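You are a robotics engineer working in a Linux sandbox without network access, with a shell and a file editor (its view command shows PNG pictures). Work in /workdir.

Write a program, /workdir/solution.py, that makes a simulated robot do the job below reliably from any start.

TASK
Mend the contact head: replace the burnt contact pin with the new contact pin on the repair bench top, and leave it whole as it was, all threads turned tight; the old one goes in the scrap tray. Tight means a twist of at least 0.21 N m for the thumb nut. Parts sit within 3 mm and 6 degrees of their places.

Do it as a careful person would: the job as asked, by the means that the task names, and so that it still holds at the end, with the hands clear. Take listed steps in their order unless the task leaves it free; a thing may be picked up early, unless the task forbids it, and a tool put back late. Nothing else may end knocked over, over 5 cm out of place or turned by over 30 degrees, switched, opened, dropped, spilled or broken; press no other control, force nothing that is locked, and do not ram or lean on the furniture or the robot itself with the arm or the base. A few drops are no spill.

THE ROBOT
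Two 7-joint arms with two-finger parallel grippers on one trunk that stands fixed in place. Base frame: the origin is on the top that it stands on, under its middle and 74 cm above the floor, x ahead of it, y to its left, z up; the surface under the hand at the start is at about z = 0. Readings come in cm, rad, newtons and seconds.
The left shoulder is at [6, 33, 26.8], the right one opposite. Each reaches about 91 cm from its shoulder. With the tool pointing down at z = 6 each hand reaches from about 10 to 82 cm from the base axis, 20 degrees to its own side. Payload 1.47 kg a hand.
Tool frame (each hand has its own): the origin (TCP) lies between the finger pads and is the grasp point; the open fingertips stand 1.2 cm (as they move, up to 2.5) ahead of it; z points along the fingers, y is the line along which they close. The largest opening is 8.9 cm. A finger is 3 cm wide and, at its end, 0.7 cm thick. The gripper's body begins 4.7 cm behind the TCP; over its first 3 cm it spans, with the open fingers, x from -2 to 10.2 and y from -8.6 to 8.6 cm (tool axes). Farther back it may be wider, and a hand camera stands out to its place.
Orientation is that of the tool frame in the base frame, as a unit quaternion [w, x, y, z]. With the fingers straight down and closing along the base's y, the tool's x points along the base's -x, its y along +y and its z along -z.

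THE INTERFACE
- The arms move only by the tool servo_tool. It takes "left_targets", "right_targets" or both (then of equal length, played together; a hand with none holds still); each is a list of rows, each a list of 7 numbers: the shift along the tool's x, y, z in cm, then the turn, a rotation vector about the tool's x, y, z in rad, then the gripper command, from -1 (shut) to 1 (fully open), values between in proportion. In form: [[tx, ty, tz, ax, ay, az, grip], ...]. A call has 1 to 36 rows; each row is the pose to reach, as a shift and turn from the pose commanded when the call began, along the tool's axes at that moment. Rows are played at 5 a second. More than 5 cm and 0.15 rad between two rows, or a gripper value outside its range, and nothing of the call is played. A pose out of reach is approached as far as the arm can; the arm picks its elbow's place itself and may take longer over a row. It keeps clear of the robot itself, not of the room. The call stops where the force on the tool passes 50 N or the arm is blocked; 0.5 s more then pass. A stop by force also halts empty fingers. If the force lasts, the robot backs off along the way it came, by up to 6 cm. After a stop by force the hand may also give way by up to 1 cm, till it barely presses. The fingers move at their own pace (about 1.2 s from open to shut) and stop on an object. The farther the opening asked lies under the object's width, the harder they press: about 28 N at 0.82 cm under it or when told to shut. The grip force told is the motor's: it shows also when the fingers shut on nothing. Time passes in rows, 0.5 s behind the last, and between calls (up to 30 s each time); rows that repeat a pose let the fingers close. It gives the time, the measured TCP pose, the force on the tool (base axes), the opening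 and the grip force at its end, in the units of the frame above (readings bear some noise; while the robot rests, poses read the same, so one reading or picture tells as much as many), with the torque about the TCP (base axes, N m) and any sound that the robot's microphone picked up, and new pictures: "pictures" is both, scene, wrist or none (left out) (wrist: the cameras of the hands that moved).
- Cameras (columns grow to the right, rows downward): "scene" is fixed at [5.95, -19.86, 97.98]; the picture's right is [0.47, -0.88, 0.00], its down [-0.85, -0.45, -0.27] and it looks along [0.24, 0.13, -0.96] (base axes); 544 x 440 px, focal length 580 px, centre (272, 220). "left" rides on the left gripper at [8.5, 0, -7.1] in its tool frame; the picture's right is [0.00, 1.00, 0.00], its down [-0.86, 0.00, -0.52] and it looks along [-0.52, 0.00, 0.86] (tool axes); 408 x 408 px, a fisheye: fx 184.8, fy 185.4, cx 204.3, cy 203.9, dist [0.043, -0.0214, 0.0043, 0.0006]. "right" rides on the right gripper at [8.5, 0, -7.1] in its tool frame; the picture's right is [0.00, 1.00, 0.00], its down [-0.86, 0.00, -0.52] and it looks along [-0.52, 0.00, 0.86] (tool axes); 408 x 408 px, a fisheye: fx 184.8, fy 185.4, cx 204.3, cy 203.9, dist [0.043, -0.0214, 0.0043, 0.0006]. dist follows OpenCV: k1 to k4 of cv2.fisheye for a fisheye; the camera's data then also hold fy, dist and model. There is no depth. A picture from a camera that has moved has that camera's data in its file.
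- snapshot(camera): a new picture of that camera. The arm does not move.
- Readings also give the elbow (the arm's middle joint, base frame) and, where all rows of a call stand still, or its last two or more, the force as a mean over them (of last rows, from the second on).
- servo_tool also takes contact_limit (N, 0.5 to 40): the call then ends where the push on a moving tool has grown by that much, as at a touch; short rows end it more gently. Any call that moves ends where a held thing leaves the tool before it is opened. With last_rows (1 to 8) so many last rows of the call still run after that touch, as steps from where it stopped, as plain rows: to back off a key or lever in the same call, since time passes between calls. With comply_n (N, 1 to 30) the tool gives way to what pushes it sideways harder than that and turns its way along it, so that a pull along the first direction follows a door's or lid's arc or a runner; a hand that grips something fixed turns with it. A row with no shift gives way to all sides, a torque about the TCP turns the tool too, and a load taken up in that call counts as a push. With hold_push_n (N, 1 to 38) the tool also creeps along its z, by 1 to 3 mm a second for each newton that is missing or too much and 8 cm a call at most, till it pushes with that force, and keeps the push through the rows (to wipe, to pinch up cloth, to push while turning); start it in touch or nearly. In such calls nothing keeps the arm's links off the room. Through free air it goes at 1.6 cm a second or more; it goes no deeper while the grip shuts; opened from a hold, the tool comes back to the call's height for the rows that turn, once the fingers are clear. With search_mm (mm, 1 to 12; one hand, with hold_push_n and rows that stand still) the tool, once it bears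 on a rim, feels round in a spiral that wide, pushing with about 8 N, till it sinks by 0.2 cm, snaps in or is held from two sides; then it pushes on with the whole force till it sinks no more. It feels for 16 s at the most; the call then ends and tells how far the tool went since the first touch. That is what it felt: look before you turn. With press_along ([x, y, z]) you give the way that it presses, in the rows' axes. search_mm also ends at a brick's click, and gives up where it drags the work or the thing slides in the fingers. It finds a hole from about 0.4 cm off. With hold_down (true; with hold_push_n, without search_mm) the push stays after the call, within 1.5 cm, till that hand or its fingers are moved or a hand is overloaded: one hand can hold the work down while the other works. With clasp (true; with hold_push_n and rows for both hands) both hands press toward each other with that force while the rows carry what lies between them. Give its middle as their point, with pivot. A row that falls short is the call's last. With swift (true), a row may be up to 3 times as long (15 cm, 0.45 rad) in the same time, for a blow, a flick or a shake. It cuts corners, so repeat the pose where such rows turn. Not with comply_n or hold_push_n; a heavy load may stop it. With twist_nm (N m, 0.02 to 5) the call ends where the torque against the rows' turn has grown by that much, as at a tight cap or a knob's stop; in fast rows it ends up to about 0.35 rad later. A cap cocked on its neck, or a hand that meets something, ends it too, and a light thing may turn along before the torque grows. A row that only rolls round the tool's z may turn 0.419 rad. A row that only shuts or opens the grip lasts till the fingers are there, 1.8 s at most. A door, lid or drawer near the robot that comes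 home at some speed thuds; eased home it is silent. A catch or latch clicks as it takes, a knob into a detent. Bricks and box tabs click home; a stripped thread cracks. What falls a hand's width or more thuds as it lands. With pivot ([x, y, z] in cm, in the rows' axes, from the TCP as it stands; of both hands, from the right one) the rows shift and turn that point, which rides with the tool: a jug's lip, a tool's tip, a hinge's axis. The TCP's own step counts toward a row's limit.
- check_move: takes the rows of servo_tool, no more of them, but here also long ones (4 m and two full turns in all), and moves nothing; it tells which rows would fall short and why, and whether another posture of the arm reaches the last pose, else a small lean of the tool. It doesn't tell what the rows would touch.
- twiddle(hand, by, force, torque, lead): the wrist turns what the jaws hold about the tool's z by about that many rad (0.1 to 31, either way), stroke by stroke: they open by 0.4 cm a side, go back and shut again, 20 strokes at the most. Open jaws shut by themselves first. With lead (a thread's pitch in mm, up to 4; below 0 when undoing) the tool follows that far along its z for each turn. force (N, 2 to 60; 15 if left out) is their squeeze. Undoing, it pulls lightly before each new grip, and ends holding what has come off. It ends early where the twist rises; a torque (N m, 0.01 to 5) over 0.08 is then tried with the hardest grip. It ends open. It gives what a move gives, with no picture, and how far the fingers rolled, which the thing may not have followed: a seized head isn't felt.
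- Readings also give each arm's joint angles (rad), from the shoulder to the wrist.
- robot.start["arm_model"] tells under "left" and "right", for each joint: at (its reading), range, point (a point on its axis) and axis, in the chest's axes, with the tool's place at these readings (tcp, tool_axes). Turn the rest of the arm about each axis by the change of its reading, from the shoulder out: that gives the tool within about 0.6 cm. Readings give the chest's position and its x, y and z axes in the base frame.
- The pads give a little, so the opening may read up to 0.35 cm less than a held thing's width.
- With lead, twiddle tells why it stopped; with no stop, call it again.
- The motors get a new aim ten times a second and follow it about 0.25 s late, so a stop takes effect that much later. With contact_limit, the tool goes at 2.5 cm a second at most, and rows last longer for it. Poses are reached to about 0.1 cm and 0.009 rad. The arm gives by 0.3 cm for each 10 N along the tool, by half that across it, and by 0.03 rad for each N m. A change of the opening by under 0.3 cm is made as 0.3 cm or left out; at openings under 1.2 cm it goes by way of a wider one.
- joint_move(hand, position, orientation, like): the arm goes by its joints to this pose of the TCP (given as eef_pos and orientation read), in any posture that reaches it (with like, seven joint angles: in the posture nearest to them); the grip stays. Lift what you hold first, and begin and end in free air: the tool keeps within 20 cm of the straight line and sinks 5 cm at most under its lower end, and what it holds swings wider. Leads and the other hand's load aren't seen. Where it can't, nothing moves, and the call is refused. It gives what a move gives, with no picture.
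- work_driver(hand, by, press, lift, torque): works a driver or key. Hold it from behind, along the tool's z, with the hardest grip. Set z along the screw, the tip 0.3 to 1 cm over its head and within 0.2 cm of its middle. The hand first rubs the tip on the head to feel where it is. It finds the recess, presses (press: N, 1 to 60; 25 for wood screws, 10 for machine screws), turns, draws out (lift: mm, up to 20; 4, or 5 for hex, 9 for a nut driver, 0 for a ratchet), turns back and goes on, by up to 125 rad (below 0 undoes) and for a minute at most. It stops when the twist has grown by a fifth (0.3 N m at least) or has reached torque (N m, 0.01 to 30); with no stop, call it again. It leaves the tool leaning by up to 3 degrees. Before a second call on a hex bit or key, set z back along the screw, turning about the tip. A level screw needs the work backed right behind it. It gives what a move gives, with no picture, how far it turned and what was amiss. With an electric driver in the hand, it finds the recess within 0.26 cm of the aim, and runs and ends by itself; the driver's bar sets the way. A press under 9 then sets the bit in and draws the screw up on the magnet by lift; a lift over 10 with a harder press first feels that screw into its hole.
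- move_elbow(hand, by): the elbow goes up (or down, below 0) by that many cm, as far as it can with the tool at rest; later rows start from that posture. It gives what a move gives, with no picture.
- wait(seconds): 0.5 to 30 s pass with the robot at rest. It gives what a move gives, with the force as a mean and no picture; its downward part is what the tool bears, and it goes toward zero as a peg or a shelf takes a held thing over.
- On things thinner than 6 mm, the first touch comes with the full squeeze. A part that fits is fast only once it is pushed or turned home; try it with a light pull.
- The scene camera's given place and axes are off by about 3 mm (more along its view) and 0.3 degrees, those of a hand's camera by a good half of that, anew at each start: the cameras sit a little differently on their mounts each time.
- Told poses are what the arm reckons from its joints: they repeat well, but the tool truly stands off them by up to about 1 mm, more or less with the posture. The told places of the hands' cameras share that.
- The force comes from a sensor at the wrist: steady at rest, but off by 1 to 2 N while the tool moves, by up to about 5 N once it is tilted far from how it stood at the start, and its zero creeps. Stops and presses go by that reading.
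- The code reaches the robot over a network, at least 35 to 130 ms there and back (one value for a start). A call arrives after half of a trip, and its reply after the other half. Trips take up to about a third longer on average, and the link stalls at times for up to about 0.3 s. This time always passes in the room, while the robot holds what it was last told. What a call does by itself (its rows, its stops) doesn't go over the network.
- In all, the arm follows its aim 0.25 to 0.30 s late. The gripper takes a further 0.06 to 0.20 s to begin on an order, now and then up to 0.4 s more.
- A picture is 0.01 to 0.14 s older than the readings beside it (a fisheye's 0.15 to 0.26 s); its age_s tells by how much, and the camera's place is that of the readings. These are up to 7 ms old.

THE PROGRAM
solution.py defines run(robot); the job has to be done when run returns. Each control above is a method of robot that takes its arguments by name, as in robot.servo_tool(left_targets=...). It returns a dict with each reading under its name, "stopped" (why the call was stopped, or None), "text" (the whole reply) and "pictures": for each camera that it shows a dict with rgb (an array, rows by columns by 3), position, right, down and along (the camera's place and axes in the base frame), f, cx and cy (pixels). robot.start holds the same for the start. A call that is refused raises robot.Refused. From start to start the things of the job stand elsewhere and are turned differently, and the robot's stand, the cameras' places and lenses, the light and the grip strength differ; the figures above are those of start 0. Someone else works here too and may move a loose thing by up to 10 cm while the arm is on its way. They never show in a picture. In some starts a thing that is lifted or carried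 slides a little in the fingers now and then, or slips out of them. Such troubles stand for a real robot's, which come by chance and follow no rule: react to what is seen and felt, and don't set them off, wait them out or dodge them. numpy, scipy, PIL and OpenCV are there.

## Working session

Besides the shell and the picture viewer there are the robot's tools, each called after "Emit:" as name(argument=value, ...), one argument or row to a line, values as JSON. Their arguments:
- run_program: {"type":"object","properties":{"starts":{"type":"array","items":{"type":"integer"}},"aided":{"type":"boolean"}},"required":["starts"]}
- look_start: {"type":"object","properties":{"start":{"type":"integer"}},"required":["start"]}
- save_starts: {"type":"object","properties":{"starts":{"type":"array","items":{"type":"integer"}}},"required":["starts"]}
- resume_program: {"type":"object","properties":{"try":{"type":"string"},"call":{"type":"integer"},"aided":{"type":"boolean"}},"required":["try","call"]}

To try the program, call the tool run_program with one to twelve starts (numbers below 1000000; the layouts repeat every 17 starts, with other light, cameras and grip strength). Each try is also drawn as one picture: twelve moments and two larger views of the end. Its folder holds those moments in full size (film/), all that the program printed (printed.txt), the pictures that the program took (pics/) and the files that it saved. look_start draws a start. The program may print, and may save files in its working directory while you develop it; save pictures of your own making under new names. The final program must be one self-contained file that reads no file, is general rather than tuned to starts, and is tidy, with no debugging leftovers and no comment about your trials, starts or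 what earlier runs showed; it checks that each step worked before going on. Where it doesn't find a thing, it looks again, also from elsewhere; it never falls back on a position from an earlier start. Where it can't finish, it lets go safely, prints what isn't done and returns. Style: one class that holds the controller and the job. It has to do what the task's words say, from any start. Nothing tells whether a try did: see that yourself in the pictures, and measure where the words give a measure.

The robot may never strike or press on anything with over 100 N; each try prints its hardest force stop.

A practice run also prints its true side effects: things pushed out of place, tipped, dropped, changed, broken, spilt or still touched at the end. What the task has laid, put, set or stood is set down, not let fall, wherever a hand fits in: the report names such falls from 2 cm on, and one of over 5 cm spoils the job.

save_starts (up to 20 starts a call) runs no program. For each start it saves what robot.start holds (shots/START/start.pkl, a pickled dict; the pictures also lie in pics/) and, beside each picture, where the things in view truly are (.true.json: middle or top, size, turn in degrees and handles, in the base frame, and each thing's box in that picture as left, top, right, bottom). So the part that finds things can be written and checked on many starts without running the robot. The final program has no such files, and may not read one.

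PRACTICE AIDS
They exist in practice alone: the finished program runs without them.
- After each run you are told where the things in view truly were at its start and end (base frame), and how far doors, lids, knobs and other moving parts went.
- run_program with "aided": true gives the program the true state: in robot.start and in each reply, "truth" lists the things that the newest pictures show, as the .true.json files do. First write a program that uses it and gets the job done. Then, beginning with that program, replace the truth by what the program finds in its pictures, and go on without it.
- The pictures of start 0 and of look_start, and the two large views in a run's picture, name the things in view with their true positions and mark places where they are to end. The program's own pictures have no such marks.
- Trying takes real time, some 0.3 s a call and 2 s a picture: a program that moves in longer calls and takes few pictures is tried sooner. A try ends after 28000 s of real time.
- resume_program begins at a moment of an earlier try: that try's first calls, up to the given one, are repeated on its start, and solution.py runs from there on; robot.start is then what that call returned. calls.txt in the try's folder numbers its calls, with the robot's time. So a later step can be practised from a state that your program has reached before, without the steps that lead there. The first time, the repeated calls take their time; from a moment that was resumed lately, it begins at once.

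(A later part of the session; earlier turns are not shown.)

```bash
cd /workdir && cat src/b_vision.py src/c_search.py
```

```text
    # ------------------------------------------------------------------ pictures

    def make_view(self, picture, tool=None, gap=None):
        """A picture with its camera, its colours relative to the bench's, and a mask of usable pixels."""
        view = SimpleNamespace(
            told=(np.array(picture["position"], float),
                  np.array([picture[axis] for axis in ("right", "down", "along")], float)),
            focal=np.array([picture["f"], picture.get("fy", picture["f"])]),
            centre=np.array([picture["cx"], picture["cy"]]),
            dist=picture["dist"] if picture.get("model") == "fisheye" else None, tool=tool)
        self.correct(view, np.zeros(6) if tool is None else self.mount)
        rgb = np.asarray(picture["rgb"], np.float32)
        view.mask = np.ones(rgb.shape[:2], np.uint8)
        if view.dist is not None:
            rows, columns = np.indices(view.mask.shape)
            view.mask[(np.hypot(columns - view.centre[0], rows - view.centre[1]) > 200) | (rows > 312)] = 0
        if tool is not None:
            self.mask_fingers(view, gap)
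        smooth = cv2.GaussianBlur(rgb, (0, 0), 1.0) + 2
        bench = self.bench_colour(view, smooth)
        view.image = (rgb + 2) / bench
        view.classes = self.classify(smooth / bench)
        return view

    @staticmethod
    def correct(view, mount):
        """Apply a shift and turn, in the camera's axes, to the told place of a camera."""
        position, axes = view.told
        view.position = position + mount[:3] @ axes
        view.axes = Rotation.from_rotvec(mount[3:]).as_matrix() @ axes

    @staticmethod
    def project(view, points):
        local = (points - view.position) @ view.axes.T
        if view.dist is None:
            scale = 1 / np.maximum(local[..., 2], 1e-3)
        else:
            radius = np.hypot(local[..., 0], local[..., 1]) + 1e-9
            angle = np.minimum(np.arctan2(radius, local[..., 2]), 1.5)
            scale = angle * np.polyval([*view.dist[::-1], 1], angle ** 2) / radius
        return view.centre + view.focal * local[..., :2] * scale[..., None]

    def mask_fingers(self, view, gap):
        tip = 1.2 + (FINGERTIP - 1.2) * np.sqrt(ramp(gap, FULL_GAP, 3.5))
        for side in (-1, 1):
            for width, front in ((1.0, tip + 0.3), (1.6, tip - 1.4), (3.0, tip - 4.2)):
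                corners = [(x, side * y, z) for x in (-1.6, 1.2) for y in (gap / 2 - 0.05, gap / 2 + width)
                           for z in (-4.5, front)]
                pixels = self.project(view, placed(view.tool, corners)).round().astype(np.int32)
                cv2.fillConvexPoly(view.mask, cv2.convexHull(pixels), 0)

    @staticmethod
    def sample(layer, pixels):
        pixels = np.clip(pixels, -9, 9999).astype(np.float32)
        return cv2.remap(layer, pixels[..., 0], pixels[..., 1], cv2.INTER_LINEAR)

    def bench_colour(self, view, smooth):
        """The commonest greenish colour among the pixels that look at the bench before the robot."""
        spots = np.stack(np.meshgrid(np.arange(0, 60, 0.7), np.arange(-45, 45, 0.7), [0.0]), -1)[:, :, 0]
        pixels = self.project(view, spots)
        colours = np.log(self.sample(smooth, pixels)[self.sample(view.mask, pixels) > 0])
        tints = colours[:, [0, 2]] - colours[:, [1]]
        likely = (np.abs(tints.sum(1) + 0.2) < 0.07) & (colours[:, 1] > 3.7)
        if likely.sum() < 50:
            return np.median(smooth[view.mask > 0], axis=0)
        centre = np.median(tints[likely], axis=0)
        for radius in (0.05, 0.04, 0.03, 0.03):
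            distance = np.linalg.norm(tints - centre, axis=1)
            near = distance <= max(radius, np.quantile(distance, 0.02))
            centre = tints[near].mean(0)
        return np.exp(np.median(colours[near, 1]) + np.array([centre[0], 0, centre[1]])).astype(np.float32)

    @staticmethod
    def classify(relative):
        """How much each pixel looks like each material, from 0 to 1."""
        red, light, blue = np.moveaxis(np.log(relative), -1, 0)
        red, blue = red - light, blue - light
        grey = ramp(red + blue, 0.04, 0.11) * ramp(red, 0.35, 0.2)
        classes = {
            "bench": ramp(np.hypot(red, blue), 0.075, 0.04) * ramp(light, -0.85, -0.65) * ramp(light, 0.55, 0.4),
            "green": ramp(blue, -0.04, -0.1) * ramp(red, 0.05, 0.0),
            "light": ramp(light, 0.0, 0.25) * ramp(red, 0.02, 0.06),
            "steel": grey * ramp(light, -0.75, -0.5),
            "dark": np.maximum(ramp(light, -0.6, -0.85) * ramp(blue, -0.3, -0.15), grey * ramp(light, -0.1, -0.28)),
            "gold": ramp(red - blue, 0.3, 0.65) * ramp(blue, -0.15, -0.35) * ramp(red, 0.03, 0.13),
            "red": ramp(red, 0.4, 0.7) * ramp(blue, -0.4, -0.2),
        }
        return {name: layer.astype(np.float32) for name, layer in classes.items()}

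    # ------------------------------------------------------------------ fitting shapes to edges

    @staticmethod
    def entry(body, origin, rays):
        """How far along each ray it enters a convex solid; infinite where it misses."""
        slope = rays @ body.normals.T
        crossing = (body.offsets - body.normals @ origin) / np.where(np.abs(slope) < 1e-9, 1e-9, slope)
        near = np.where(slope < -1e-9, crossing, -np.inf).max(1)
        far = np.where(slope >= -1e-9, crossing, np.inf).min(1)
        return np.where(near < far, near, np.inf)

    def visible_edges(self, view, shape, pose):
        """The edge points of a shape that the view shows: place, outward step and colour of each."""
        eye = placed(np.linalg.inv(pose), view.position)
        bodies = [body for body in shape if body.shows != "hole"]
        found = []
        for body in shape:
            if body.shows == "nothing":
                continue
            sight = body.points - eye
            front_a, front_b = (sight * body.faces_a).sum(1) < 0, (sight * body.faces_b).sum(1) < 0
            shown = front_a != front_b if body.shows in ("outline", "skyline") else front_b
            points, sight = body.points[shown], sight[shown]
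            outward = body.faces_a[shown] + (body.faces_b[shown] if body.shows == "outline" else 0)
            along = np.cross(body.faces_a[shown], body.faces_b[shown])
            across = unit(np.cross(along, sight))
            across *= np.sign((across * outward).sum(1))[:, None]
            clear = self.sample(view.mask, self.project(view, placed(pose, np.vstack([points, eye])))[None])[0, :-1] > 0
            for other in bodies:
                if other is not body:
                    depth = self.entry(other, eye, sight + 0.12 * across)
                    merges = other.colour == body.colour and body.shows == "outline"
                    clear &= np.isinf(depth) if merges else depth > 0.97
            found += [(point, step, body.colour) for point, step in zip(points[clear], across[clear])]
        return found

    def match_edges(self, view, shape, pose, reach):
        """Look up to reach pixels to both sides of each edge point for the edge in the picture."""
        found = self.visible_edges(view, shape, pose)
        points, steps = (np.array([edge[k] for edge in found]).reshape(-1, 3) for k in (0, 1))
        pixels = self.project(view, placed(pose, points))
        normals = unit(self.project(view, placed(pose, points + 0.01 * steps)) - pixels)
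        offsets = np.arange(-reach - 1, reach + 1.01, 0.25)
        spots = (pixels[:, None, None] + normals[:, None, None] * offsets[:, None, None]
                 + (normals[:, ::-1] * (1, -1))[:, None, None] * np.array([-0.8, 0, 0.8])[:, None])
        profile = np.stack([map_coordinates(view.image[..., k], (spots[..., 1], spots[..., 0]), order=1).mean(2)
                            for k in range(3)], -1)
        change = profile[:, :-6] - profile[:, 6:]
        weights = np.array([CONTRAST.get(edge[2], (0, 0, 0)) for edge in found]).reshape(-1, 3)
        level = change.mean(2, keepdims=True)
        any_change = np.linalg.norm(level / 1.7 + 2.0 * (change - level), axis=2)
        strength = np.where(weights.any(1)[:, None], np.einsum("nsc,nc->ns", change, weights), any_change)
        offsets = offsets[3:-3]
        peak = (strength[:, 1:-1] >= strength[:, :-2]) & (strength[:, 1:-1] > strength[:, 2:])
        best = (strength[:, 1:-1] * peak * np.exp(-0.5 * (offsets[1:-1] / reach) ** 2)).argmax(1) + 1
        before, top, after = (strength[np.arange(len(best)), best + k] for k in (-1, 0, 1))
        shift = offsets[best] + 0.25 * np.clip(0.5 * (after - before) / np.maximum(2 * top - before - after, 1e-6), -1, 1)
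        weight = ramp(top, 0.025, 0.1) * peak[np.arange(len(best)), best - 1]
        return SimpleNamespace(view=view, points=points, normals=normals, weight=weight,
                               pixels=pixels + normals * shift[:, None])

    def fit(self, views, name, pose, slack, reaches=(5, 3, 2, 1.5), mount_slack=(0,) * 6):
        """Move a shape until its edges lie on the pictures' edges.

        slack is how far the pose may be off along and about its own axes, mount_slack the same for
        the camera's mount; zero fixes a value. Returns the pose and the share of edge points that agree.
        """
        spread = np.r_[slack, mount_slack]
        free = np.flatnonzero(spread)
        values = np.r_[np.zeros(6), self.mount]
        calibrating = any(mount_slack)

        def errors(matches, trial):
            if calibrating:
                for view in views:
                    self.correct(view, trial[6:])
            moved = pose @ frame(*trial[:6])
            return np.concatenate([((self.project(m.view, placed(moved, m.points)) - m.pixels) * m.normals).sum(1)
                                   for m in matches])

        for reach in reaches:
            matches = [self.match_edges(view, SHAPES[name], pose @ frame(*values[:6]), reach) for view in views]
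            trust = np.concatenate([match.weight for match in matches])
            if len(trust) < 8:
                return pose, 0.0
            error = errors(matches, values)
            slopes = np.stack([(errors(matches, values + 1e-4 * np.eye(12)[k]) - error) / 1e-4 for k in free], 1)
            step = np.zeros(len(free))
            for scale in np.geomspace(reach, max(0.3, reach / 5), 6):
                weighted = slopes.T * trust / (1 + ((error + slopes @ step) / scale) ** 2) / 0.5
                step = -np.linalg.solve(weighted @ slopes + np.diag(spread[free] ** -2.0),
                                        weighted @ error + values[free] / spread[free] ** 2)
            values[free] += step
            error = errors(matches, values)
        if calibrating:
            self.mount = values[6:]
        return pose @ frame(*values[:6]), float(np.mean((np.abs(error) < 0.8) * (trust > 0.25)))

    # ------------------------------------------------------------------ searching

    @staticmethod
    def grid(centre, radius):
        steps = np.arange(-round(radius / CELL), round(radius / CELL) + 1) * CELL
        return np.stack(np.meshgrid(steps, steps), -1) + centre

    def evidence(self, views, material, grid, z):
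        """For each view and cell of a level grid: how much it looks like the material, NaN if unseen."""
        layers = []
        for view in views:
            pixels = self.project(view, np.dstack([grid, np.full(grid.shape[:2], z)]))
            layers.append(np.where(self.sample(view.mask, pixels) > 0, self.sample(view.classes[material], pixels), np.nan))
        return np.array(layers)

    def search(self, views, patches, centre, radius, z=0.0, count=3, shun=()):
        """The likeliest places and turns of a thing, best first, as (score, pose); shun lists circles to leave out."""
        span = max(np.hypot(p.half[0] + abs(p.x), p.half[1]) + p.band[1] for p in patches)
        grid, local = self.grid(centre, radius + span), self.grid((0.0, 0.0), span)
        layers = []
        for area in patches:
            seen = self.evidence(views, area.material, grid, z + area.z)
            layers.append((np.nansum(seen, 0) / np.maximum(np.isfinite(seen).sum(0), 1)).astype(np.float32))
        turns = [0.0]
        if any(any(area.half) or area.x for area in patches):
            turns = np.arange(0, 2 * np.pi if any(area.x for area in patches) else np.pi, np.pi / 36)
        scores = np.zeros((len(turns), *grid.shape[:2]), np.float32)
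        for score, yaw in zip(scores, turns):
            turned = local @ frame(yaw=yaw)[:2, :2]
            for area, layer in zip(patches, layers):
                distance = np.linalg.norm(np.maximum(np.abs(turned - (area.x, 0)) - area.half, 0), axis=2)
                kernel = ((distance >= area.band[0]) & (distance <= area.band[1])).astype(np.float32)
                score += area.weight * cv2.filter2D(layer, -1, kernel / kernel.sum())
        best = np.where(np.linalg.norm(grid - centre, axis=2) <= radius, scores.max(0), -1)
        for middle, reach in shun:
            best[np.linalg.norm(grid - middle, axis=2) < reach] = -1
        found = []
        for _ in range(count):
            row, column = np.unravel_index(best.argmax(), best.shape)
            found.append((best[row, column], frame(*grid[row, column], z, yaw=turns[scores[:, row, column].argmax()])))
            best[np.linalg.norm(grid - grid[row, column], axis=2) < max(2.0, span / 2)] = -1
        return found
```

```bash
cd /workdir && cat src/d_motion.py
```

```text
    # ------------------------------------------------------------------ moving the arm

    def read(self, name):
        return np.array(self.reading[f"{self.hand}_{name}"], float)

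    @property
    def tool(self):
        pose = np.eye(4)
        pose[:3, :3] = Rotation.from_quat(np.roll(self.read("orientation"), -1)).as_matrix()
        pose[:3, 3] = self.read("eef_pos")
        return pose

    def polar(self, pose):
        """A pose's distance and direction from the shoulder, and its heading relative to that direction."""
        offset = pose[:2, 3] - SHOULDERS[self.hand]
        azimuth = np.arctan2(offset[1], offset[0])
        return np.linalg.norm(offset), azimuth, wrap(yaw_of(pose) - azimuth)

    def wrist(self):
        """The present relative heading, counted on the side to which the last joint is wound."""
        wound = self.read("joint angles")[6] * (1 if self.hand == "left" else -1)
        return wound + wrap(self.polar(self.tool)[2] - wound)

    def rows(self, origin, poses):
        """The first poses as rows from the origin: as many as one call takes."""
        rows, last = [], np.zeros(3)
        for pose in poses[:36]:
            step = np.linalg.inv(origin) @ pose
            turn = Rotation.from_matrix(step[:3, :3]).as_rotvec()
            last = min(turn, turn - 2 * np.pi * unit(turn), key=lambda option: np.linalg.norm(option - last))
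            if np.linalg.norm(last) > 6:
                break
            rows.append([*step[:3, 3].tolist(), *last.tolist(), float(np.clip(2 * self.gap / FULL_GAP - 1, -1, 1))])
        return rows

    def play(self, poses, **options):
        """Go through the poses; False if a touch or a twist ended that early."""
        origin = self.tool
        while poses:
            rows = self.rows(origin, poses)
            self.reading = self.robot.servo_tool(**{f"{self.hand}_targets": rows}, **options)
            if self.held and ("left the tool" in (self.reading["stopped"] or "") or not self.grips(self.held)):
                raise LookupError(f"the {self.held.name} slipped out of the fingers")
            if self.reading["stopped"]:
                return False
            origin, poses = poses[len(rows) - 1], poses[len(rows):]
        return True

    def line(self, start, goal, step):
        turn = Rotation.from_matrix(start[:3, :3].T @ goal[:3, :3]).as_rotvec()
        shift = goal[:3, 3] - start[:3, 3]
        count = int(max(1, np.ceil(np.linalg.norm(shift) / step), np.ceil(np.linalg.norm(turn) / 0.13)))
        return [frame(*shift * part) @ start @ frame(0, 0, 0, *turn * part) for part in np.linspace(0, 1, count + 1)[1:]]

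    def move(self, goal, step=2.5, hold=0, **options):
        return self.play(self.line(self.tool, goal, step) + [goal] * hold, **options)

    def lift(self, by, **options):
        return self.move(raised(self.tool, by), **options)

    def roll(self, by, rise=0.0, **options):
        """Turn the hand about its fingers, anticlockwise from above; a first still row lets the jaws move."""
        count = int(np.ceil(abs(by) / 0.41))
        start = self.tool
        poses = [start @ frame(z=-rise * part, yaw=-by * part) for part in np.linspace(0, 1, count + 1)]
        return self.play(poses + poses[-1:], **options)

    def set_gap(self, gap):
        self.gap = gap
        self.play([self.tool] * 3)

    def grips(self, part):
        return abs(self.read("finger_gap") - GRASPS[part.name][0]) < 0.45

    def route(self, goal, height, bulge):
        """A level way to above the goal that swings round the shoulder and keeps the wrist off its end stops."""
        start = np.array([*self.polar(self.tool)[:2], self.wrist()])
        change = np.array(self.polar(goal)) - start
        count = int(np.ceil(max(np.hypot(abs(change[0]) + 3.2 * abs(bulge), change[1] * (start[0] + abs(change[0]))) / 3.5,
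                                abs(change[1] + change[2]) / 0.135, 1)))
        poses = []
        for part in np.linspace(0, 1, count + 1):
            radius, azimuth, wrist = start + part * change
            xy = SHOULDERS[self.hand] + (radius + bulge * np.sin(np.pi * part)) * direction(azimuth)
            poses.append(upright(xy, height, azimuth + wrist))
        return poses

    def travel(self, goal):
        """Rise, go over to the goal by the first way that is clear, and come down to it."""
        below = self.tool[2, 3] - self.hand_points(self.tool)[:, 2].min()
        height = max(CARRY_Z + below, goal[2, 3], min(self.tool[2, 3], SURVEY_Z) * (self.bench_map is None))
        routes = [self.route(goal, height, bulge) for bulge in (0, -4, 4, -8)] + [self.route(goal, max(height, SURVEY_Z), 0)]

        def tightness(poses):
            return min(1.2, *(self.room(self.hand_points(pose)) for pose in poses))

        way = next((poses for poses in routes if tightness(poses) >= 1.2), None) or max(routes, key=tightness)
        poses = self.line(self.tool, way[0], 3.5) + way[1:]
        if not self.play(poses + self.line(way[-1], upright(goal[:2, 3], way[-1][2, 3], yaw_of(goal)), 3.5)):
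            raise RuntimeError("the arm was stopped on its way")
        if np.linalg.norm(self.tool[:3, 3] - way[-1][:3, 3]) > 1.5 or not self.move(goal):
            raise RuntimeError("the arm cannot get to where the work is")

    # ------------------------------------------------------------------ room on the bench

    def map_bench(self, views):
        """Distances to whatever is not plain bench, apart from the things of the job, and to the bulky part of it."""
        grid = self.grid((25.0, 0.0), 70.0)
        seen = self.evidence(views, "bench", grid, 0.0)
        free = np.nansum(seen, 0) > np.clip(0.5 * np.isfinite(seen).sum(0), 0.5, 1.5)
        for thing in self.things:
            low = np.c_[grid.reshape(-1, 2), np.full(free.size, thing.pose[2, 3] + 1.0)]
            free |= self.distance(SHAPES[thing.name][:1], thing.pose, low).reshape(free.shape) < 2.0

        def wider_than(width):
            size = int(width / CELL) | 1
            disc = cv2.getStructuringElement(cv2.MORPH_ELLIPSE, (size, size))
            blocked = cv2.morphologyEx((~free).astype(np.uint8), cv2.MORPH_OPEN, disc)
            return CELL * cv2.distanceTransform(1 - blocked, cv2.DIST_L2, 5)

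        self.bench_map = SimpleNamespace(corner=grid[0, 0], low=wider_than(1.0), tall=wider_than(7.5))

    @staticmethod
    def distance(shape, pose, points):
        """About how far each point is from a shape; below zero inside it."""
        local = placed(np.linalg.inv(pose), points)
        return np.min([(local @ body.normals.T - body.offsets).max(1) for body in shape if body.shows != "hole"], 0)

    def rooms(self, points, ignore=()):
        """How far each point is from the nearest thing in its way."""
        if self.bench_map is None:
            return np.full(len(points), np.inf)
        cells = ((points[:, :2] - self.bench_map.corner) / CELL)[None]
        rooms = np.where(points[:, 2] < SURVEY_Z - 4, self.sample(self.bench_map.tall, cells)[0], np.inf)
        rooms = np.where(points[:, 2] < 4.5, self.sample(self.bench_map.low, cells)[0], rooms)
        for thing in self.things:
            if not thing.seated and all(thing is not other for other in (self.held, *ignore)):
                rooms = np.minimum(rooms, self.distance(SHAPES[thing.name], thing.pose, points))
        return rooms

    def room(self, points, ignore=()):
        return self.rooms(points, ignore).min()

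    def hand_points(self, tool):
        """Points on the outside of the hand, its camera and its load."""
        half = min(self.gap, 5.0) / 2
        finger = [(half, FINGERTIP), (half + 0.8, FINGERTIP), (half + 1.5, 0.8), (half + 3.2, -2.0), (half + 5.5, -4.7)]
        points = [(x, side * y, z) for x in (-1.5, 0, 1.5) for side in (-1, 1) for y, z in finger]
        points += [(x, y, -4.7) for x in np.arange(-3, 11.1, 2) for y in (-2.5, 0, 2.5)]
        points += [(*6 * direction(angle), -12) for angle in np.arange(0, 6.2, np.pi / 4)]
        if self.held:
            points += list(placed(self.held.grip, SHAPES[self.held.name][0].points[::4]))
        return placed(tool, points)

    def best_pose(self, poses, ignore=()):
        """Of several tool poses that would do, one that is in reach, has room and needs little turning."""
        def cost(pose):
            radius, _, wrist = self.polar(pose)
            strain = max(0, abs(wrist) - (WRIST_RANGE if radius > 24 else 2.0))
            return 30 * strain - 2 * min(self.room(self.hand_points(pose), ignore), 2.5) + 0.1 * abs(wrist - self.wrist())

        return min(poses, key=cost)

    def parking_place(self, part):
        """The tool pose that sets the held part down on free bench, near the hand and apart from other things."""
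        spots = self.grid(self.tool[:2, 3], 42.0)[::5, ::5].reshape(-1, 2)
        reach = np.linalg.norm(spots - SHOULDERS[self.hand], axis=1)
        spots = spots[(reach > 25) & (reach < 56)]
        rooms = self.rooms(np.c_[spots, np.full(len(spots), 1.0)])
        order = np.argsort(np.linalg.norm(spots - self.tool[:2, 3], axis=1))
        z = GRASPS[part.name][1] + FINGERTIP
        for margin in (4.5, 2.5):
            for index in order[rooms[order] > margin + 1.5]:
                azimuth = np.arctan2(*(spots[index] - SHOULDERS[self.hand])[::-1])
                for wrist in sorted(np.linspace(-2.1, 2.1, 9), key=lambda angle: abs(angle - self.wrist())):
                    pose = upright(spots[index], z, azimuth + wrist)
                    outline = placed(pose @ part.grip, SHAPES[part.name][0].points[::4]) * (1, 1, 0) + UP
                    if self.room(outline) > margin and self.room(self.hand_points(pose)) > margin / 2:
                        return pose
        raise RuntimeError(f"there is no free place for the {part.name}")
```

```bash
cd /workdir && cat src/e_job.py; cat dev/tail.py dev/off.py dev/t2.py dev/show.py
```

```text
    # ------------------------------------------------------------------ finding things

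    def look(self):
        self.reading = self.robot.wait(seconds=0.5)
        picture = self.robot.snapshot(camera=self.hand)["pictures"][self.hand]
        return self.make_view(picture, self.tool, self.read("finger_gap"))

    def look_round(self, xy, z, wrists=(-2.2, 0.0, 2.2)):
        """Pictures of a place with the hand over it, turned several ways."""
        offset = xy - SHOULDERS[self.hand]
        azimuth = np.arctan2(offset[1], offset[0])
        xy = SHOULDERS[self.hand] + np.clip(np.linalg.norm(offset), 22, 50) * direction(azimuth)
        views = []
        for wrist in wrists if self.wrist() < 0 else wrists[::-1]:
            pose = upright(xy, z, azimuth + wrist)
            if self.room(self.hand_points(pose)) > 1.0:
                self.travel(pose)
                views.append(self.look())
        return views

    def without_head(self, view):
        """The view with the head's own pins, bars and nuts blanked out."""
        corners = [(x, y, z) for x in np.linspace(-9.4, 9.4, 5) for y in (-1.9, 1.9) for z in (DISC_Z, TOP_Z + 0.3)]
        pixels = self.project(view, placed(self.head.pose, corners)).round().astype(np.int32)
        mask = cv2.fillConvexPoly(view.mask.copy(), cv2.convexHull(pixels), 0)
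        return SimpleNamespace(**{**vars(view), "mask": mask})

    def find(self, views, name, centre, radius, shun=()):
        """The pose of a thing that stands on the bench within the radius, or None."""
        if name not in ("head", "tray"):
            views = [self.without_head(view) for view in views]
        best, best_merit = None, 0.0
        for score, guess in self.search(views, PATCHES[name], np.asarray(centre), radius, shun=shun):
            if score > 0.5:
                pose, support = self.fit(views, name, guess, (1, 1, 0, 0, 0, 0.1 * ("bar" in name or name in ("head", "tray"))))
                if support > {"tray": 0.3, "new pin": 0.35}.get(name, 0.55) and score + support > best_merit:
                    best, best_merit = pose, score + support
        return best

    def note(self, thing, pose):
        """Record a new pose of a thing, keeping the sense of one whose two ends look alike."""
        if abs(wrap(yaw_of(pose) - yaw_of(thing.pose))) > np.pi / 2:
            pose = pose @ frame(yaw=np.pi)
        thing.pose = pose
        for part in self.things:
            if part.seated:
                part.pose = self.head.pose @ part.seat

    def sight(self, thing, view):
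        """Bring a thing's pose up to date from one view; False if the view does not show it."""
        if thing.seated:
            thing = self.head
        if thing is self.head:
            pose, support = self.fit([view], "head", thing.pose, (1, 1, 0, 0, 0, 0.1))
            if support > 0.7:
                self.note(thing, pose)
                return True
        for radius in (2.5, 14.0):
            pose = self.find([view], thing.name, thing.pose[:2, 3], radius, self.look_alikes(thing))
            if pose is not None:
                self.note(thing, pose)
                return True
        return False

    def look_alikes(self, thing):
        return [(other.pose[:2, 3], 2.0) for other in self.things if other is not thing and other.name == thing.name]

    def seek(self, thing):
        """Look for a thing from several sides, first from near where it was and then from high above."""
        for z, radius in ((18.0, 20.0), (SURVEY_Z, 50.0)):
            views = self.look_round(thing.pose[:2, 3], z)
            pose = self.find(views, thing.name, thing.pose[:2, 3], radius, self.look_alikes(thing)) if views else None
            if pose is not None:
                self.note(thing, pose)
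                return
        raise RuntimeError(f"the {thing.name} is nowhere to be seen")

    def approach(self, thing, place):
        """Bring the hand to place(), a pose that depends on where the thing is, and see the thing from there."""
        for _ in range(6):
            goal = place()
            if np.linalg.norm(goal[:2, 3] - self.tool[:2, 3]) < 1.0 and abs(wrap(yaw_of(goal) - yaw_of(self.tool))) < 0.2:
                self.move(goal)
            else:
                self.travel(goal)
            before = thing.pose
            view = self.look()
            if not self.sight(thing, view):
                self.seek(self.head if thing.seated else thing)
            elif np.abs(placed(thing.pose, [(0, 0, 0)]) - placed(before, [(0, 0, 0)])).max() < 0.8 and \
                    abs(wrap(yaw_of(place()) - yaw_of(goal))) < 0.15:
                return view
        raise RuntimeError(f"the {thing.name} does not stay in one place")

    def add(self, name, pose=None, seat=None, seated=False):
        thing = SimpleNamespace(name=name, pose=self.head.pose @ seat if seated else pose, seat=seat, seated=seated, grip=None)
        self.things.append(thing)
        return thing

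    def draw_back(self, hand, z):
        """Raise a hand and draw it in toward its shoulder."""
        self.hand = hand
        radius, azimuth, _ = self.polar(self.tool)
        self.lift(max(0.0, SURVEY_Z - self.tool[2, 3]))
        xy = SHOULDERS[hand] + min(radius, 25.0) * direction(azimuth)
        self.move(upright(xy, z, azimuth + np.clip(self.wrist(), -2.4, 2.4)), step=3.5)

    def survey(self):
        """Find everything, choose the arm, measure its camera's mount and map the bench."""
        scene = self.make_view(self.reading["pictures"]["scene"])
        middle = (28.0, 0.0)
        pose = self.find([scene], "head", middle, 40.0)
        for hand in SHOULDERS:
            if pose is None:
                self.draw_back(hand, 45.0)
                pose = self.find([self.look()], "head", middle, 45.0)
        if pose is None:
            raise RuntimeError("the contact head is nowhere to be seen")
        self.head = self.add("head", pose)
        worker, idler = sorted(SHOULDERS, key=lambda hand: np.linalg.norm(SHOULDERS[hand] - pose[:2, 3]))
        self.draw_back(idler, 58.0)
        self.draw_back(worker, SURVEY_Z)

        views = self.look_round(pose[:2, 3], SURVEY_Z)
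        if not self.sight(self.head, views[-1]):
            self.seek(self.head)
        for name in ("tray", "new pin"):
            pose = self.find(views, name, self.head.pose[:2, 3], 45.0)
            thing = self.add(name, self.head.pose if pose is None else pose)
            if pose is None:
                self.seek_far(thing)
        self.tray, new_pin = self.things[-2:]
        self.map_bench(views + [scene])

        for _ in range(3):
            near = self.look_round(self.head.pose[:2, 3], 15.0, (-2.35, -0.8, 0.8, 2.35))
            if len(near) > 1 and self.sight(self.head, near[-1]):
                pose, support = self.fit(near, "head", self.head.pose, (1, 1, 0, 0, 0, 0.1), (5, 3, 2, 1.5, 1.5),
                                         (0.2, 0.2, 0.2, 0.003, 0.003, 0.003))
                if support > 0.75:
                    self.note(self.head, pose)
                    break
            self.seek(self.head)
        else:
            raise RuntimeError("the contact head cannot be measured")
        self.map_bench(views + near + [scene])
        new_pin.seat = frame(self.burnt_socket(near), 0, 3.2)
        return new_pin

    def seek_far(self, thing):
        for offset in ((0, -18), (0, 18), (-12, 0)):
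            views = self.look_round(self.head.pose[:2, 3] + offset, SURVEY_Z, (-2.2, 2.2))
            pose = self.find(views, thing.name, self.head.pose[:2, 3], 55.0)
            if pose is not None:
                thing.pose = pose
                return
        raise RuntimeError(f"the {thing.name} is nowhere to be seen")

    def pin_colours(self, views):
        """How golden the tip of the pin in each socket looks."""
        tips = placed(self.head.pose, [(x, 0, z) for x in SOCKET_X for z in (8.9, 9.1, 9.2)])
        looks = []
        for view in views:
            pixels = self.project(view, tips)[None]
            looks.append(np.where(self.sample(view.mask, pixels) > 0, self.sample(view.classes["gold"], pixels), np.nan))
        looks = np.array(looks).reshape(len(views), 3, 3)
        return np.nansum(looks, (0, 2)) / np.maximum(np.isfinite(looks).sum((0, 2)), 1)

    def burnt_socket(self, views):
        gold = self.pin_colours(views)
        if np.sort(gold)[1] - gold.min() < 0.25:
            raise RuntimeError("no pin of the head looks burnt")
        return SOCKET_X[gold.argmin()]

    # ------------------------------------------------------------------ handling parts

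    def grasp_pose(self, part, heading):
        return upright(part.pose[:2, 3], part.pose[2, 3] + GRASPS[part.name][1] + FINGERTIP, heading)

    def headings(self, part):
        """The headings with which the jaws fit a part where it is."""
        if "bar" in part.name or ("pin" in part.name and part.seated):
            return yaw_of(part.pose) + np.array([0, np.pi])
        return np.arange(0, 2 * np.pi, np.pi / 8)

    def reach_round(self, part, headings=None):
        """Put the open jaws round a part, after a look from above it and another from close by."""
        self.gap = GRASPS[part.name][0] + 1.5
        clear = max(body.offsets[-2] for body in SHAPES[part.name]) - GRASPS[part.name][1] + 1.2

        def grasp():
            options = [self.grasp_pose(part, heading) for heading in headings or self.headings(part)]
            return self.best_pose(options, ignore=(part, self.head) if part.seated else (part,))

        if part.seated:
            clear = TOP_Z + 1.2 - part.pose[2, 3] - GRASPS[part.name][1]
        else:
            self.approach(part, lambda: raised(grasp(), max(clear, CARRY_Z - GRASPS[part.name][1])))
        self.approach(part, lambda: raised(grasp(), clear))
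        goal = grasp()
        self.move(raised(goal, clear - 0.6))
        if not self.move(raised(goal, 0.6), step=0.5, contact_limit=4) or not self.move(goal, step=0.2, contact_limit=4):
            if self.tool[2, 3] > goal[2, 3] + 0.3:
                self.lift(clear)
                raise LookupError(f"the fingers met something over the {part.name}")
            self.lift(0.1)

    def clasp(self, part):
        """Shut the jaws on a part and note how it lies in them."""
        self.set_gap(max(0.0, GRASPS[part.name][0] - 1.0))
        if not self.grips(part):
            raise LookupError(f"the jaws missed the {part.name}")
        tool = self.tool
        ahead = direction(yaw_of(tool))
        middle = tool[:2, 3] + ahead * (ahead @ (part.pose[:2, 3] - tool[:2, 3]))
        part.grip = np.linalg.inv(tool) @ frame(*middle, part.pose[2, 3], yaw=yaw_of(tool))

    def draw_off(self, part):
        """Lift a gripped part clear of where it is."""
        self.held = part
        seated, part.seated = part.seated, False
        if seated and not self.lift(TOP_Z + 0.6 - part.pose[2, 3], step=0.3, contact_limit=6):
            raise RuntimeError(f"the {part.name} is stuck")
        self.lift(1.0 if seated else 2.0)
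        self.see_load(self.look())

    def see_load(self, view):
        """Measure how the held part lies in the fingers."""
        part = self.held
        slack = (0.3, 0.1, 0.2, 0.01, 0.03, 0.02) if "bar" in part.name else (0.3, 0.05, 0.03, 0, 0.003, 0)
        pose, support = self.fit([view], part.name, view.tool @ part.grip, slack)
        if support > 0.4:
            part.grip = np.linalg.inv(view.tool) @ pose
        part.pose = view.tool @ part.grip
        return support

    def let_go(self):
        part, self.held = self.held, None
        part.pose = self.tool @ part.grip
        self.set_gap(GRASPS[part.name][0] + 1.3)

    def set_down(self, part, z):
        """Lower the held part straight down till it rests on a surface at about z, and let go."""
        height = (self.tool @ part.grip)[2, 3] - z
        if height > 2.0:
            self.lift(2.0 - height)
        self.lift(-min(height, 2.0) - 0.8, step=0.15, contact_limit=2.5)
        self.let_go()
        part.pose = frame(*part.pose[:2, 3], z, yaw=yaw_of(part.pose))

    def park(self, part):
        self.travel(raised(self.parking_place(part), 3.0))
        self.see_load(self.look())
        self.set_down(part, 0.0)
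        self.lift(4.0)

    def scrap(self, part):
        """Stand the held pin in the middle of the tray."""
        def over_tray(z):
            options = [upright(self.tray.pose[:2, 3], z, heading) for heading in np.arange(0, 2 * np.pi, np.pi / 8)]
            return upright(self.tray.pose[:2, 3], z + 5.0, yaw_of(self.best_pose(options, (self.tray,))))

        self.approach(self.tray, lambda: raised(over_tray(6.2), 5.6))
        self.see_load(self.approach(self.tray, lambda: over_tray(6.2)))
        self.set_down(part, TRAY_FLOOR)
        self.lift(6.0)

    def line_up(self, part, z, aside=(0.0, 0.0)):
        """Hold the part with its foot at z right over its seat, going by pictures that show both."""
        for attempt in range(6):
            view = self.look()
            if not self.sight(self.head, view):
                self.seek(self.head)
            self.see_load(view)
            seat = self.head.pose @ part.seat
            yaw = yaw_of(part.pose)
            if "bar" in part.name:
                yaw += wrap(2 * (yaw_of(seat) - yaw)) / 2
            goal = frame(*placed(seat, (*aside, 0))[:2], z, yaw=yaw) @ np.linalg.inv(part.grip)
            ends = [(x, 0, 0) for x in ((-STUD_X, STUD_X) if "bar" in part.name else (0,))]
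            miss = placed(goal @ part.grip, ends) - placed(part.pose, ends)
            if np.abs(miss[:, 2]).max() < 0.15 and np.linalg.norm(miss[:, :2], axis=1).max() < 0.025 + 0.005 * attempt:
                return
            if np.linalg.norm(miss[:, :2], axis=1).max() > 1.0:
                self.travel(raised(goal, CARRY_Z - z))
            else:
                self.move(goal, step=0.5)

    def insert(self, part, mouth, depth, headings):
        """Lower the held part into its seat: it can catch at the height mouth, and is home at depth."""
        def over_seat():
            xy = placed(self.head.pose, part.seat[:3, 3])[:2]
            options = [upright(xy, depth + GRASPS[part.name][1] + FINGERTIP, heading) for heading in headings()]
            return raised(self.best_pose(options, (self.head,)), CARRY_Z - depth)

        self.see_load(self.approach(self.head, over_seat))
        for aside in ((0, 0), (0, 0), (0.06, 0), (-0.06, 0), (0, 0.06), (0, -0.06), (0.12, 0), (-0.12, 0)):
            self.line_up(part, mouth + 0.35, aside)
            for limit in (2.5, 4.0):
                self.lift(depth - 0.3 - (self.tool @ part.grip)[2, 3], step=0.15, contact_limit=limit)
                height = (self.tool @ part.grip)[2, 3]
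                if height < depth + 0.25:
                    part.seated = True
                    return
            self.lift(mouth + 0.6 - height, step=0.3)
        raise RuntimeError(f"the {part.name} does not go into its place")
< truncated lines 307-309 >
...  """Take a part and put it somewhere; when it gets away, find it and begin again."""
        for _ in range(5):
            try:
                take(part)
                put(part)
                return
            except LookupError as trouble:
                print(f"{trouble}: trying again")
                self.recover(part)
        raise RuntimeError(f"the {part.name} keeps getting away")

    def recover(self, part):
        lost = self.held is not None
        if lost:
            part.pose = self.tool @ part.grip
            self.held = None
        self.set_gap(GRASPS[part.name][0] + 1.5)
        self.lift(max(1.0, CARRY_Z + FINGERTIP - self.tool[2, 3]))
        if lost:
            self.look()
            if np.linalg.norm(part.pose[:2, 3] - placed(self.head.pose, part.seat[:3, 3])[:2]) < 0.5:
                part.seated = True
                self.note(self.head, self.head.pose)
            else:
                self.seek(part)

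    def pick(self, part):
        self.reach_round(part)
        self.clasp(part)
        self.draw_off(part)

    def refit(self, part):
        """Put a held pin or bar in its place on the head."""
        def along_bars():
            return yaw_of(self.head.pose) + np.array([0, np.pi])

        self.insert(part, DISC_Z if "pin" in part.name else TOP_Z, part.seat[2, 3], along_bars)
        self.let_go()
        self.lift(CARRY_Z + FINGERTIP - self.tool[2, 3])
        self.sight(self.head, self.look())

    # ------------------------------------------------------------------ the thumb nuts

    def stroke_range(self, nut):
        """The widest run of headings through which the hand can turn on a nut."""
        pose = self.head.pose @ nut.seat
        radius, azimuth, _ = self.polar(pose)
        limit = WRIST_RANGE if radius > 18 else 2.0
        runs = [[]]
        for heading in azimuth + np.linspace(-limit, limit, 19):
            points = self.hand_points(upright(pose[:2, 3], 10.0, heading))
            if self.room(points, (self.head, nut)) > 0.5:
                runs[-1].append(heading)
            else:
                runs.append([])
        run = max(runs, key=len)
        if len(run) < 5:
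            raise RuntimeError("there is no room to turn a nut")
        return run[0], run[-1]

    def swing_back(self, nut, by, z):
        """Open the jaws, turn the hand without the nut, and centre it on the stud again."""
        self.gap = GRASPS["nut"][0] + 1.1
        self.roll(by)
        goal = upright(nut.pose[:2, 3], z, yaw_of(self.tool))
        if np.abs(goal[:3, 3] - self.tool[:3, 3]).max() > 0.04:
            self.move(goal)

    def comes_off(self, rest):
        """Pull lightly on the gripped nut; rest is the upward force of the open hand."""
        start = self.tool[2, 3]
        for _ in range(12):
            if self.read("ft_force")[2] < rest - 3.0:
                return False
            if self.tool[2, 3] > start + 0.45:
                return True
            self.lift(0.08, hold=2)
        return False

    def unscrew(self, nut):
        if not nut.seated:
            return self.pick(nut)
        first, last = self.stroke_range(nut)
        span, turned = last - first, 0.0
        self.reach_round(nut, [first])
        z = self.tool[2, 3]
        while turned < 2 * np.pi * 12:
            rest = self.read("ft_force")[2]
            self.gap = GRASPS["nut"][0] - 0.8
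            self.roll(span, rise=span / (2 * np.pi) * PITCH + 0.03)
            if not self.grips(nut):
                raise LookupError("the jaws missed the nut")
            turned += span
            rise = min(turned / (2 * np.pi) * PITCH, 0.75)
            nut.pose = raised(self.head.pose @ nut.seat, rise)
            if turned > 2 * np.pi * 5:
                self.clasp(nut)
                if self.comes_off(rest):
                    return self.draw_off(nut)
            self.swing_back(nut, -span, z + rise)
        raise RuntimeError("a nut does not come off")

    def twist(self):
        return np.mean([self.pause()[2] for _ in range(3)])

    def pause(self):
        self.reading = self.robot.wait(seconds=0.5)
        return self.read("wrist_torque")

    def tighten(self, nut, room):
        """Turn the nut in small steps till it takes the twist; False if it does not within room rad."""
        rest = self.twist()
        self.set_gap(0.0)
        turned = 0.0
        while turned < room - 0.15:
            self.roll(-0.12)
            turned += 0.12
            if self.read("wrist_torque")[2] - rest > TWIST - 0.05 and self.twist() - rest >= TWIST:
                return True
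        return False

    def screw_on(self, nut):
        first, last = self.stroke_range(nut)
        span = last - first
        self.insert(nut, STUD_TOP, 8.2, lambda: [last])
        z = self.tool[2, 3]
        self.let_go()
        self.note(self.head, self.head.pose)
        self.swing_back(nut, 0.001, z)
        for _ in range(int(2 * np.pi * 11 / span)):
            self.gap = GRASPS["nut"][0] - 0.8
            free = self.roll(-span, rise=-span / (2 * np.pi) * PITCH, twist_nm=0.1)
            turned = self.polar(upright(nut.pose[:2, 3], 0, last))[2] - self.wrist()
            z = max(z - turned / (2 * np.pi) * PITCH, nut.seat[2, 3] + GRASPS["nut"][1] + FINGERTIP)
            if free:
                self.swing_back(nut, span, z)
                continue
            self.swing_back(nut, turned, z)
            if self.tighten(nut, min(span, 2.5)):
                self.set_gap(GRASPS["nut"][0] + 1.3)
                self.lift(CARRY_Z + FINGERTIP - self.tool[2, 3])
                self.sight(self.head, self.look())
                return
            self.swing_back(nut, self.polar(upright(nut.pose[:2, 3], 0, last))[2] - self.wrist(), z)
        raise RuntimeError("a nut does not get tight")

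    # ------------------------------------------------------------------ the job

    def mend(self):
        new_pin = self.survey()
        nuts = [self.add("nut", seat=frame(x, 0, 7.4), seated=True) for x in (-STUD_X, STUD_X)]
        clamp = self.add("clamp bar", seat=frame(0, 0, 6.6), seated=True)
        guide = self.add("guide bar", seat=frame(0, 0, 5.6), seated=True)
        burnt = self.add("burnt pin", seat=new_pin.seat, seated=True)
        for nut in nuts:
            self.carry(nut, self.unscrew, self.park)
        for part in (clamp, guide):
            self.carry(part, self.pick, self.park)
        self.carry(burnt, self.pick, self.scrap)
        for part in (new_pin, guide, clamp):
            self.carry(part, self.pick, self.refit)
        for nut in nuts:
            self.carry(nut, self.pick, self.screw_on)
        self.look_round(self.head.pose[:2, 3], 22.0, (0.0,))

    def run(self):
        try:
            self.mend()
            print("the contact head is mended")
        except (RuntimeError, self.robot.Refused) as trouble:
            print(f"not done: {trouble}")


def run(robot):
    ContactHeadRepair(robot).run()


# ---- development logging
import pickle, traceback, time as _time
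def _p6(T): return '[%.2f %.2f %.2f|%.1f %.1f %.1f]'%(*T[:3,3],*np.degrees(Rotation.from_matrix(T[:3,:3]).as_euler('xyz')))
class _Spy:
    def __init__(s,robot):
        s._r=robot; s.start=robot.start; s.Refused=robot.Refused; s.f=open('trace.txt','w'); s.log=[]; s.job=None; s.n=0; s.last=robot.start; s.tag=[]; s.seen={}
    def w(s,*a): s.f.write('  '*len(s.tag)+' '.join(map(str,a))+'\n'); s.f.flush()
    def __getattr__(s,name):
        def call(**kw):
            o=getattr(s._r,name)(**kw); s.n+=1; h=s.job.hand
            if name=='snapshot':
                t=o.get('truth',[]); t=t['things'] if isinstance(t,dict) else t; l=s.last; j=s.job
                s.log.append(dict(tag='/'.join(s.tag[-2:]),cam=o['pictures'][kw['camera']],truth=t,hand=h,p=l[h+'_eef_pos'],q=l[h+'_orientation'],gap=l[h+'_finger_gap'],mount=j.mount.copy(),call=s.n,held=j.held and j.held.name,grip=j.held and j.held.grip,things=[(x.name,x.pose,x.seated) for x in j.things]))
                s.w('#%d PIC %d'%(s.n,len(s.log)-1))
                for x in t:
                    if 'centre' in x:
                        k=(x['name'],); v=(x['centre'],x['yaw'] if 'bar' in x['name'] or 'body' in x['name'] else 0,x['tilt'])
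                        old=s.seen.setdefault(k,[])
                        if not any(np.abs(np.array(v[0])-u[0]).max()<.15 and abs(v[1]-u[1])<1.5 and abs(v[2]-u[2])<1.5 for u in old[-4:]):
                            old.append(v); s.w('   TRUE',x['name'],*v,x['foot_top_z'])
            elif h+'_eef_pos' in o:
                s.last=o
                if name!='wait' or s.tag[-1:]!=['look']:
                    s.w('#%d %.0f'%(s.n,o['clock']),name[:5],len(kw.get(h+'_targets',[])),o[h+'_eef_pos'],'F',o[h+'_ft_force'],'Tz',o[h+'_wrist_torque'][2],'gap',o[h+'_finger_gap'],o[h+'_grasp_force'],'J7 %.2f'%o[h+'_joint angles'][6],re.sub(r'stopped in|; the commanded.*|the force on the tool ','',o['stopped'] or ''),*[(k,v) for k,v in o.items() if not k.startswith(('left','right','chest','truth','pict','text','clock','stopped'))])
            else: s.w('#%d'%s.n,name,o.get('text','')[:200])
            return o
        return call
import re
def _wrap(spy,name,show):
    f=getattr(ContactHeadRepair,name)
    def g(self,*a,**k):
        if show: spy.w('>',name,*[x.name for x in a if isinstance(x,SimpleNamespace) and hasattr(x,'name')])
        spy.tag.append(name)
        try: r=f(self,*a,**k)
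        finally: spy.tag.pop()
        if name=='fit': spy.w('  fit',a[1],_p6(r[0]),'%.2f'%r[1],*(['mount',self.mount[:3].round(3),np.degrees(self.mount[3:]).round(2)] if len(a)>5 else []))
        if name=='search': spy.w('  search',*['%.2f@(%.1f,%.1f)'%(sc,*T[:2,3]) for sc,T in r])
        if name=='see_load': spy.w('  grip',_p6(self.held.grip@frame(rx=np.pi)))
        if name in('pin_colours','twist','stroke_range','comes_off'): spy.w('  =',name,np.round(r,3))
        return r
    setattr(ContactHeadRepair,name,g)
def run(robot):
    spy=_Spy(robot); job=spy.job=ContactHeadRepair(spy); t0=_time.time()
    for n in 'look fit search see_load pin_colours twist stroke_range comes_off'.split(): _wrap(spy,n,False)
    for n in 'survey seek reach_round draw_off park scrap line_up insert recover unscrew tighten screw_on refit pick stand_up inspect'.split():
        if hasattr(ContactHeadRepair,n): _wrap(spy,n,True)
    try: job.run()
    except Exception: print(traceback.format_exc()[-900:])
    finally:
        pickle.dump(spy.log,open('log.pkl','wb')); print('calls',spy.n,'pics',len(spy.log),'clock',spy.last['clock'],'real',round(_time.time()-t0))
        if job.bench_map is not None: pickle.dump(vars(job.bench_map),open('map.pkl','wb'))
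"offline helpers"
import sys,pickle,glob,json,time; sys.path.insert(0,'/workdir/dev')
from show import sheet
src=''.join(open(f).read() for f in sorted(glob.glob('/workdir/src/*.py'))); exec(compile(src,'sol','exec'))
np.set_printoptions(precision=3,suppress=True,linewidth=200)
def new():
    s=ContactHeadRepair.__new__(ContactHeadRepair); s.mount=np.zeros(6); return s
def toolof(e):
    T=np.eye(4); q=e['q']; T[:3,:3]=Rotation.from_quat([*q[1:],q[0]]).as_matrix(); T[:3,3]=e['p']; return T
def V(s,e):
    v=s.make_view(e['cam'],toolof(e),e['gap']); v.rgb=e['cam']['rgb']; return v
def P6(T): return np.r_[T[:3,3],np.degrees(Rotation.from_matrix(T[:3,:3]).as_euler('xyz'))]
def true(e,name,near=None):
    c=[t for t in e['truth'] if name in t['name'] and 'centre' in t and (name!='contact pin' or 'burnt' not in t['name'])]
    if not c: return None
    t=min(c,key=lambda t:np.linalg.norm(np.array(t['centre'])[:2]-(near if near is not None else e['p'])[:2]))
    return frame(*t['centre'][:2],t['foot_top_z'][0],yaw=np.radians(t['yaw']))
def draw(s,v,items,box=None,k=3,label='',size=200):
    if box is None:
        c=s.project(v,placed(items[0][1],[0,0,1])); x0,y0=np.clip((c-size/2).astype(int),0,np.array(v.mask.shape[::-1])-size); box=(x0,y0,x0+size,y0+size)
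    im=v.rgb.copy(); im[v.mask==0,2]=np.minimum(255,im[v.mask==0,2].astype(int)+50)
    im=cv2.resize(im[box[1]:box[3],box[0]:box[2]],None,fx=k,fy=k,interpolation=cv2.INTER_CUBIC)
    for name,T in items:
        m=s.match_edges(v,SHAPES[name],T,1.5); uv=s.project(v,placed(T,m.points)); e=((uv-m.pixels)*m.normals).sum(1)
        for p,w,r in zip(uv,m.weight,e): cv2.circle(im,tuple((((p-box[:2]+.5)*k-.5)*4).round().astype(int)),4,(0,255,255) if w>.25 and abs(r)<.8 else (255,0,0),-1,cv2.LINE_AA,2)
    cv2.putText(im,label,(5,18),0,.6,(255,255,0),1); return im

def run(robot):
    s=ContactHeadRepair(robot); scene=s.make_view(s.reading["pictures"]["scene"]); H=s.find([scene],'head',(28.,0.),40.)
    w,i=sorted(SHOULDERS,key=lambda h:np.linalg.norm(SHOULDERS[h]-H[:2,3])); s.draw_back(i,58.); s.draw_back(w,32.)
    f=open('trace.txt','w'); az=s.polar(H)[1]
    s.travel(upright(H[:2,3],18,az+.8)); T0=s.tool; cmd=np.zeros(3)
    def go(d,tag,rows=1,**kw):
        nonlocal cmd
        d=np.array(d,float); cmd=cmd+d
        s.reading=robot.servo_tool(**{w+'_targets':[[*(d*(k+1)/rows),0,0,0,1] for k in range(rows)]},**kw)
        E=np.linalg.inv(T0)@s.tool; print(tag,cmd.round(2),'err',(E[:3,3]-cmd).round(2),(Rotation.from_matrix(E[:3,:3]).as_rotvec()*1000).round(0),s.read('joint angles'),file=f)
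    np.set_printoptions(suppress=True,linewidth=200)
    for k in range(3): go((0,0,0),'zero')
    s.reading=robot.wait(seconds=1); print('wait',(np.linalg.inv(T0)@s.tool)[:3,3].round(2),file=f)
    for d in [(.03,0,0)]*5+[(-.03,0,0)]*5+[(0,.03,0)]*5+[(0,-.03,0)]*5: go(d,'tiny')
    for k in range(10): go((0,0,.15),'down')
    go((0,0,-1.5),'up')
    for k in range(3): go((0,0,.5),'down3',3)
    go((0,0,-1.5),'up')
    for k in range(3): go((0,0,.5),'downC',3,contact_limit=3)
    for k in range(3): go((0,0,-1.5),'up'); go((0,0,1.5),'downC',10,contact_limit=3)
    for k in range(3): go((0,0,-.5),'up'); go((0,0,.5),'downC',3,contact_limit=3)
    for k in range(3): go((0.04,0,-.5),'up'); go((0,0,.5),'downC',3,contact_limit=3)
    s.reading=robot.wait(seconds=1); print('wait',((np.linalg.inv(T0)@s.tool)[:3,3]-cmd).round(2),file=f)
import sys,pickle; sys.path.insert(0,'/workdir/dev')
from cam import *
def sheet(ims,cols,out='/workdir/pics/a.png'):
    ims=list(ims)+[np.zeros_like(ims[0])]*(-len(ims)%cols)
    cv2.imwrite(out,np.vstack([np.hstack(ims[r:r+cols]) for r in range(0,len(ims),cols)])[:,:,::-1])
def crop(e,box=(0,0,408,408),k=1.,label=''):
    im=cv2.resize(e['cam']['rgb'][box[1]:box[3],box[0]:box[2]],None,fx=k,fy=k,interpolation=cv2.INTER_CUBIC)
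    cv2.putText(im,label+e['tag'],(5,18),0,.6,(255,255,0),1); return im
if __name__=='__main__':
    L=pickle.load(open(sys.argv[1]+'/log.pkl','rb'))
    if len(sys.argv)==2: print([(i,e['tag']) for i,e in enumerate(L)])
    else:
        idx=eval(sys.argv[2]); box=eval(sys.argv[3]); k=float(sys.argv[4]); cols=int(sys.argv[5])
        sheet([crop(L[i],box,k,str(i)+' ') for i in idx],cols)
```

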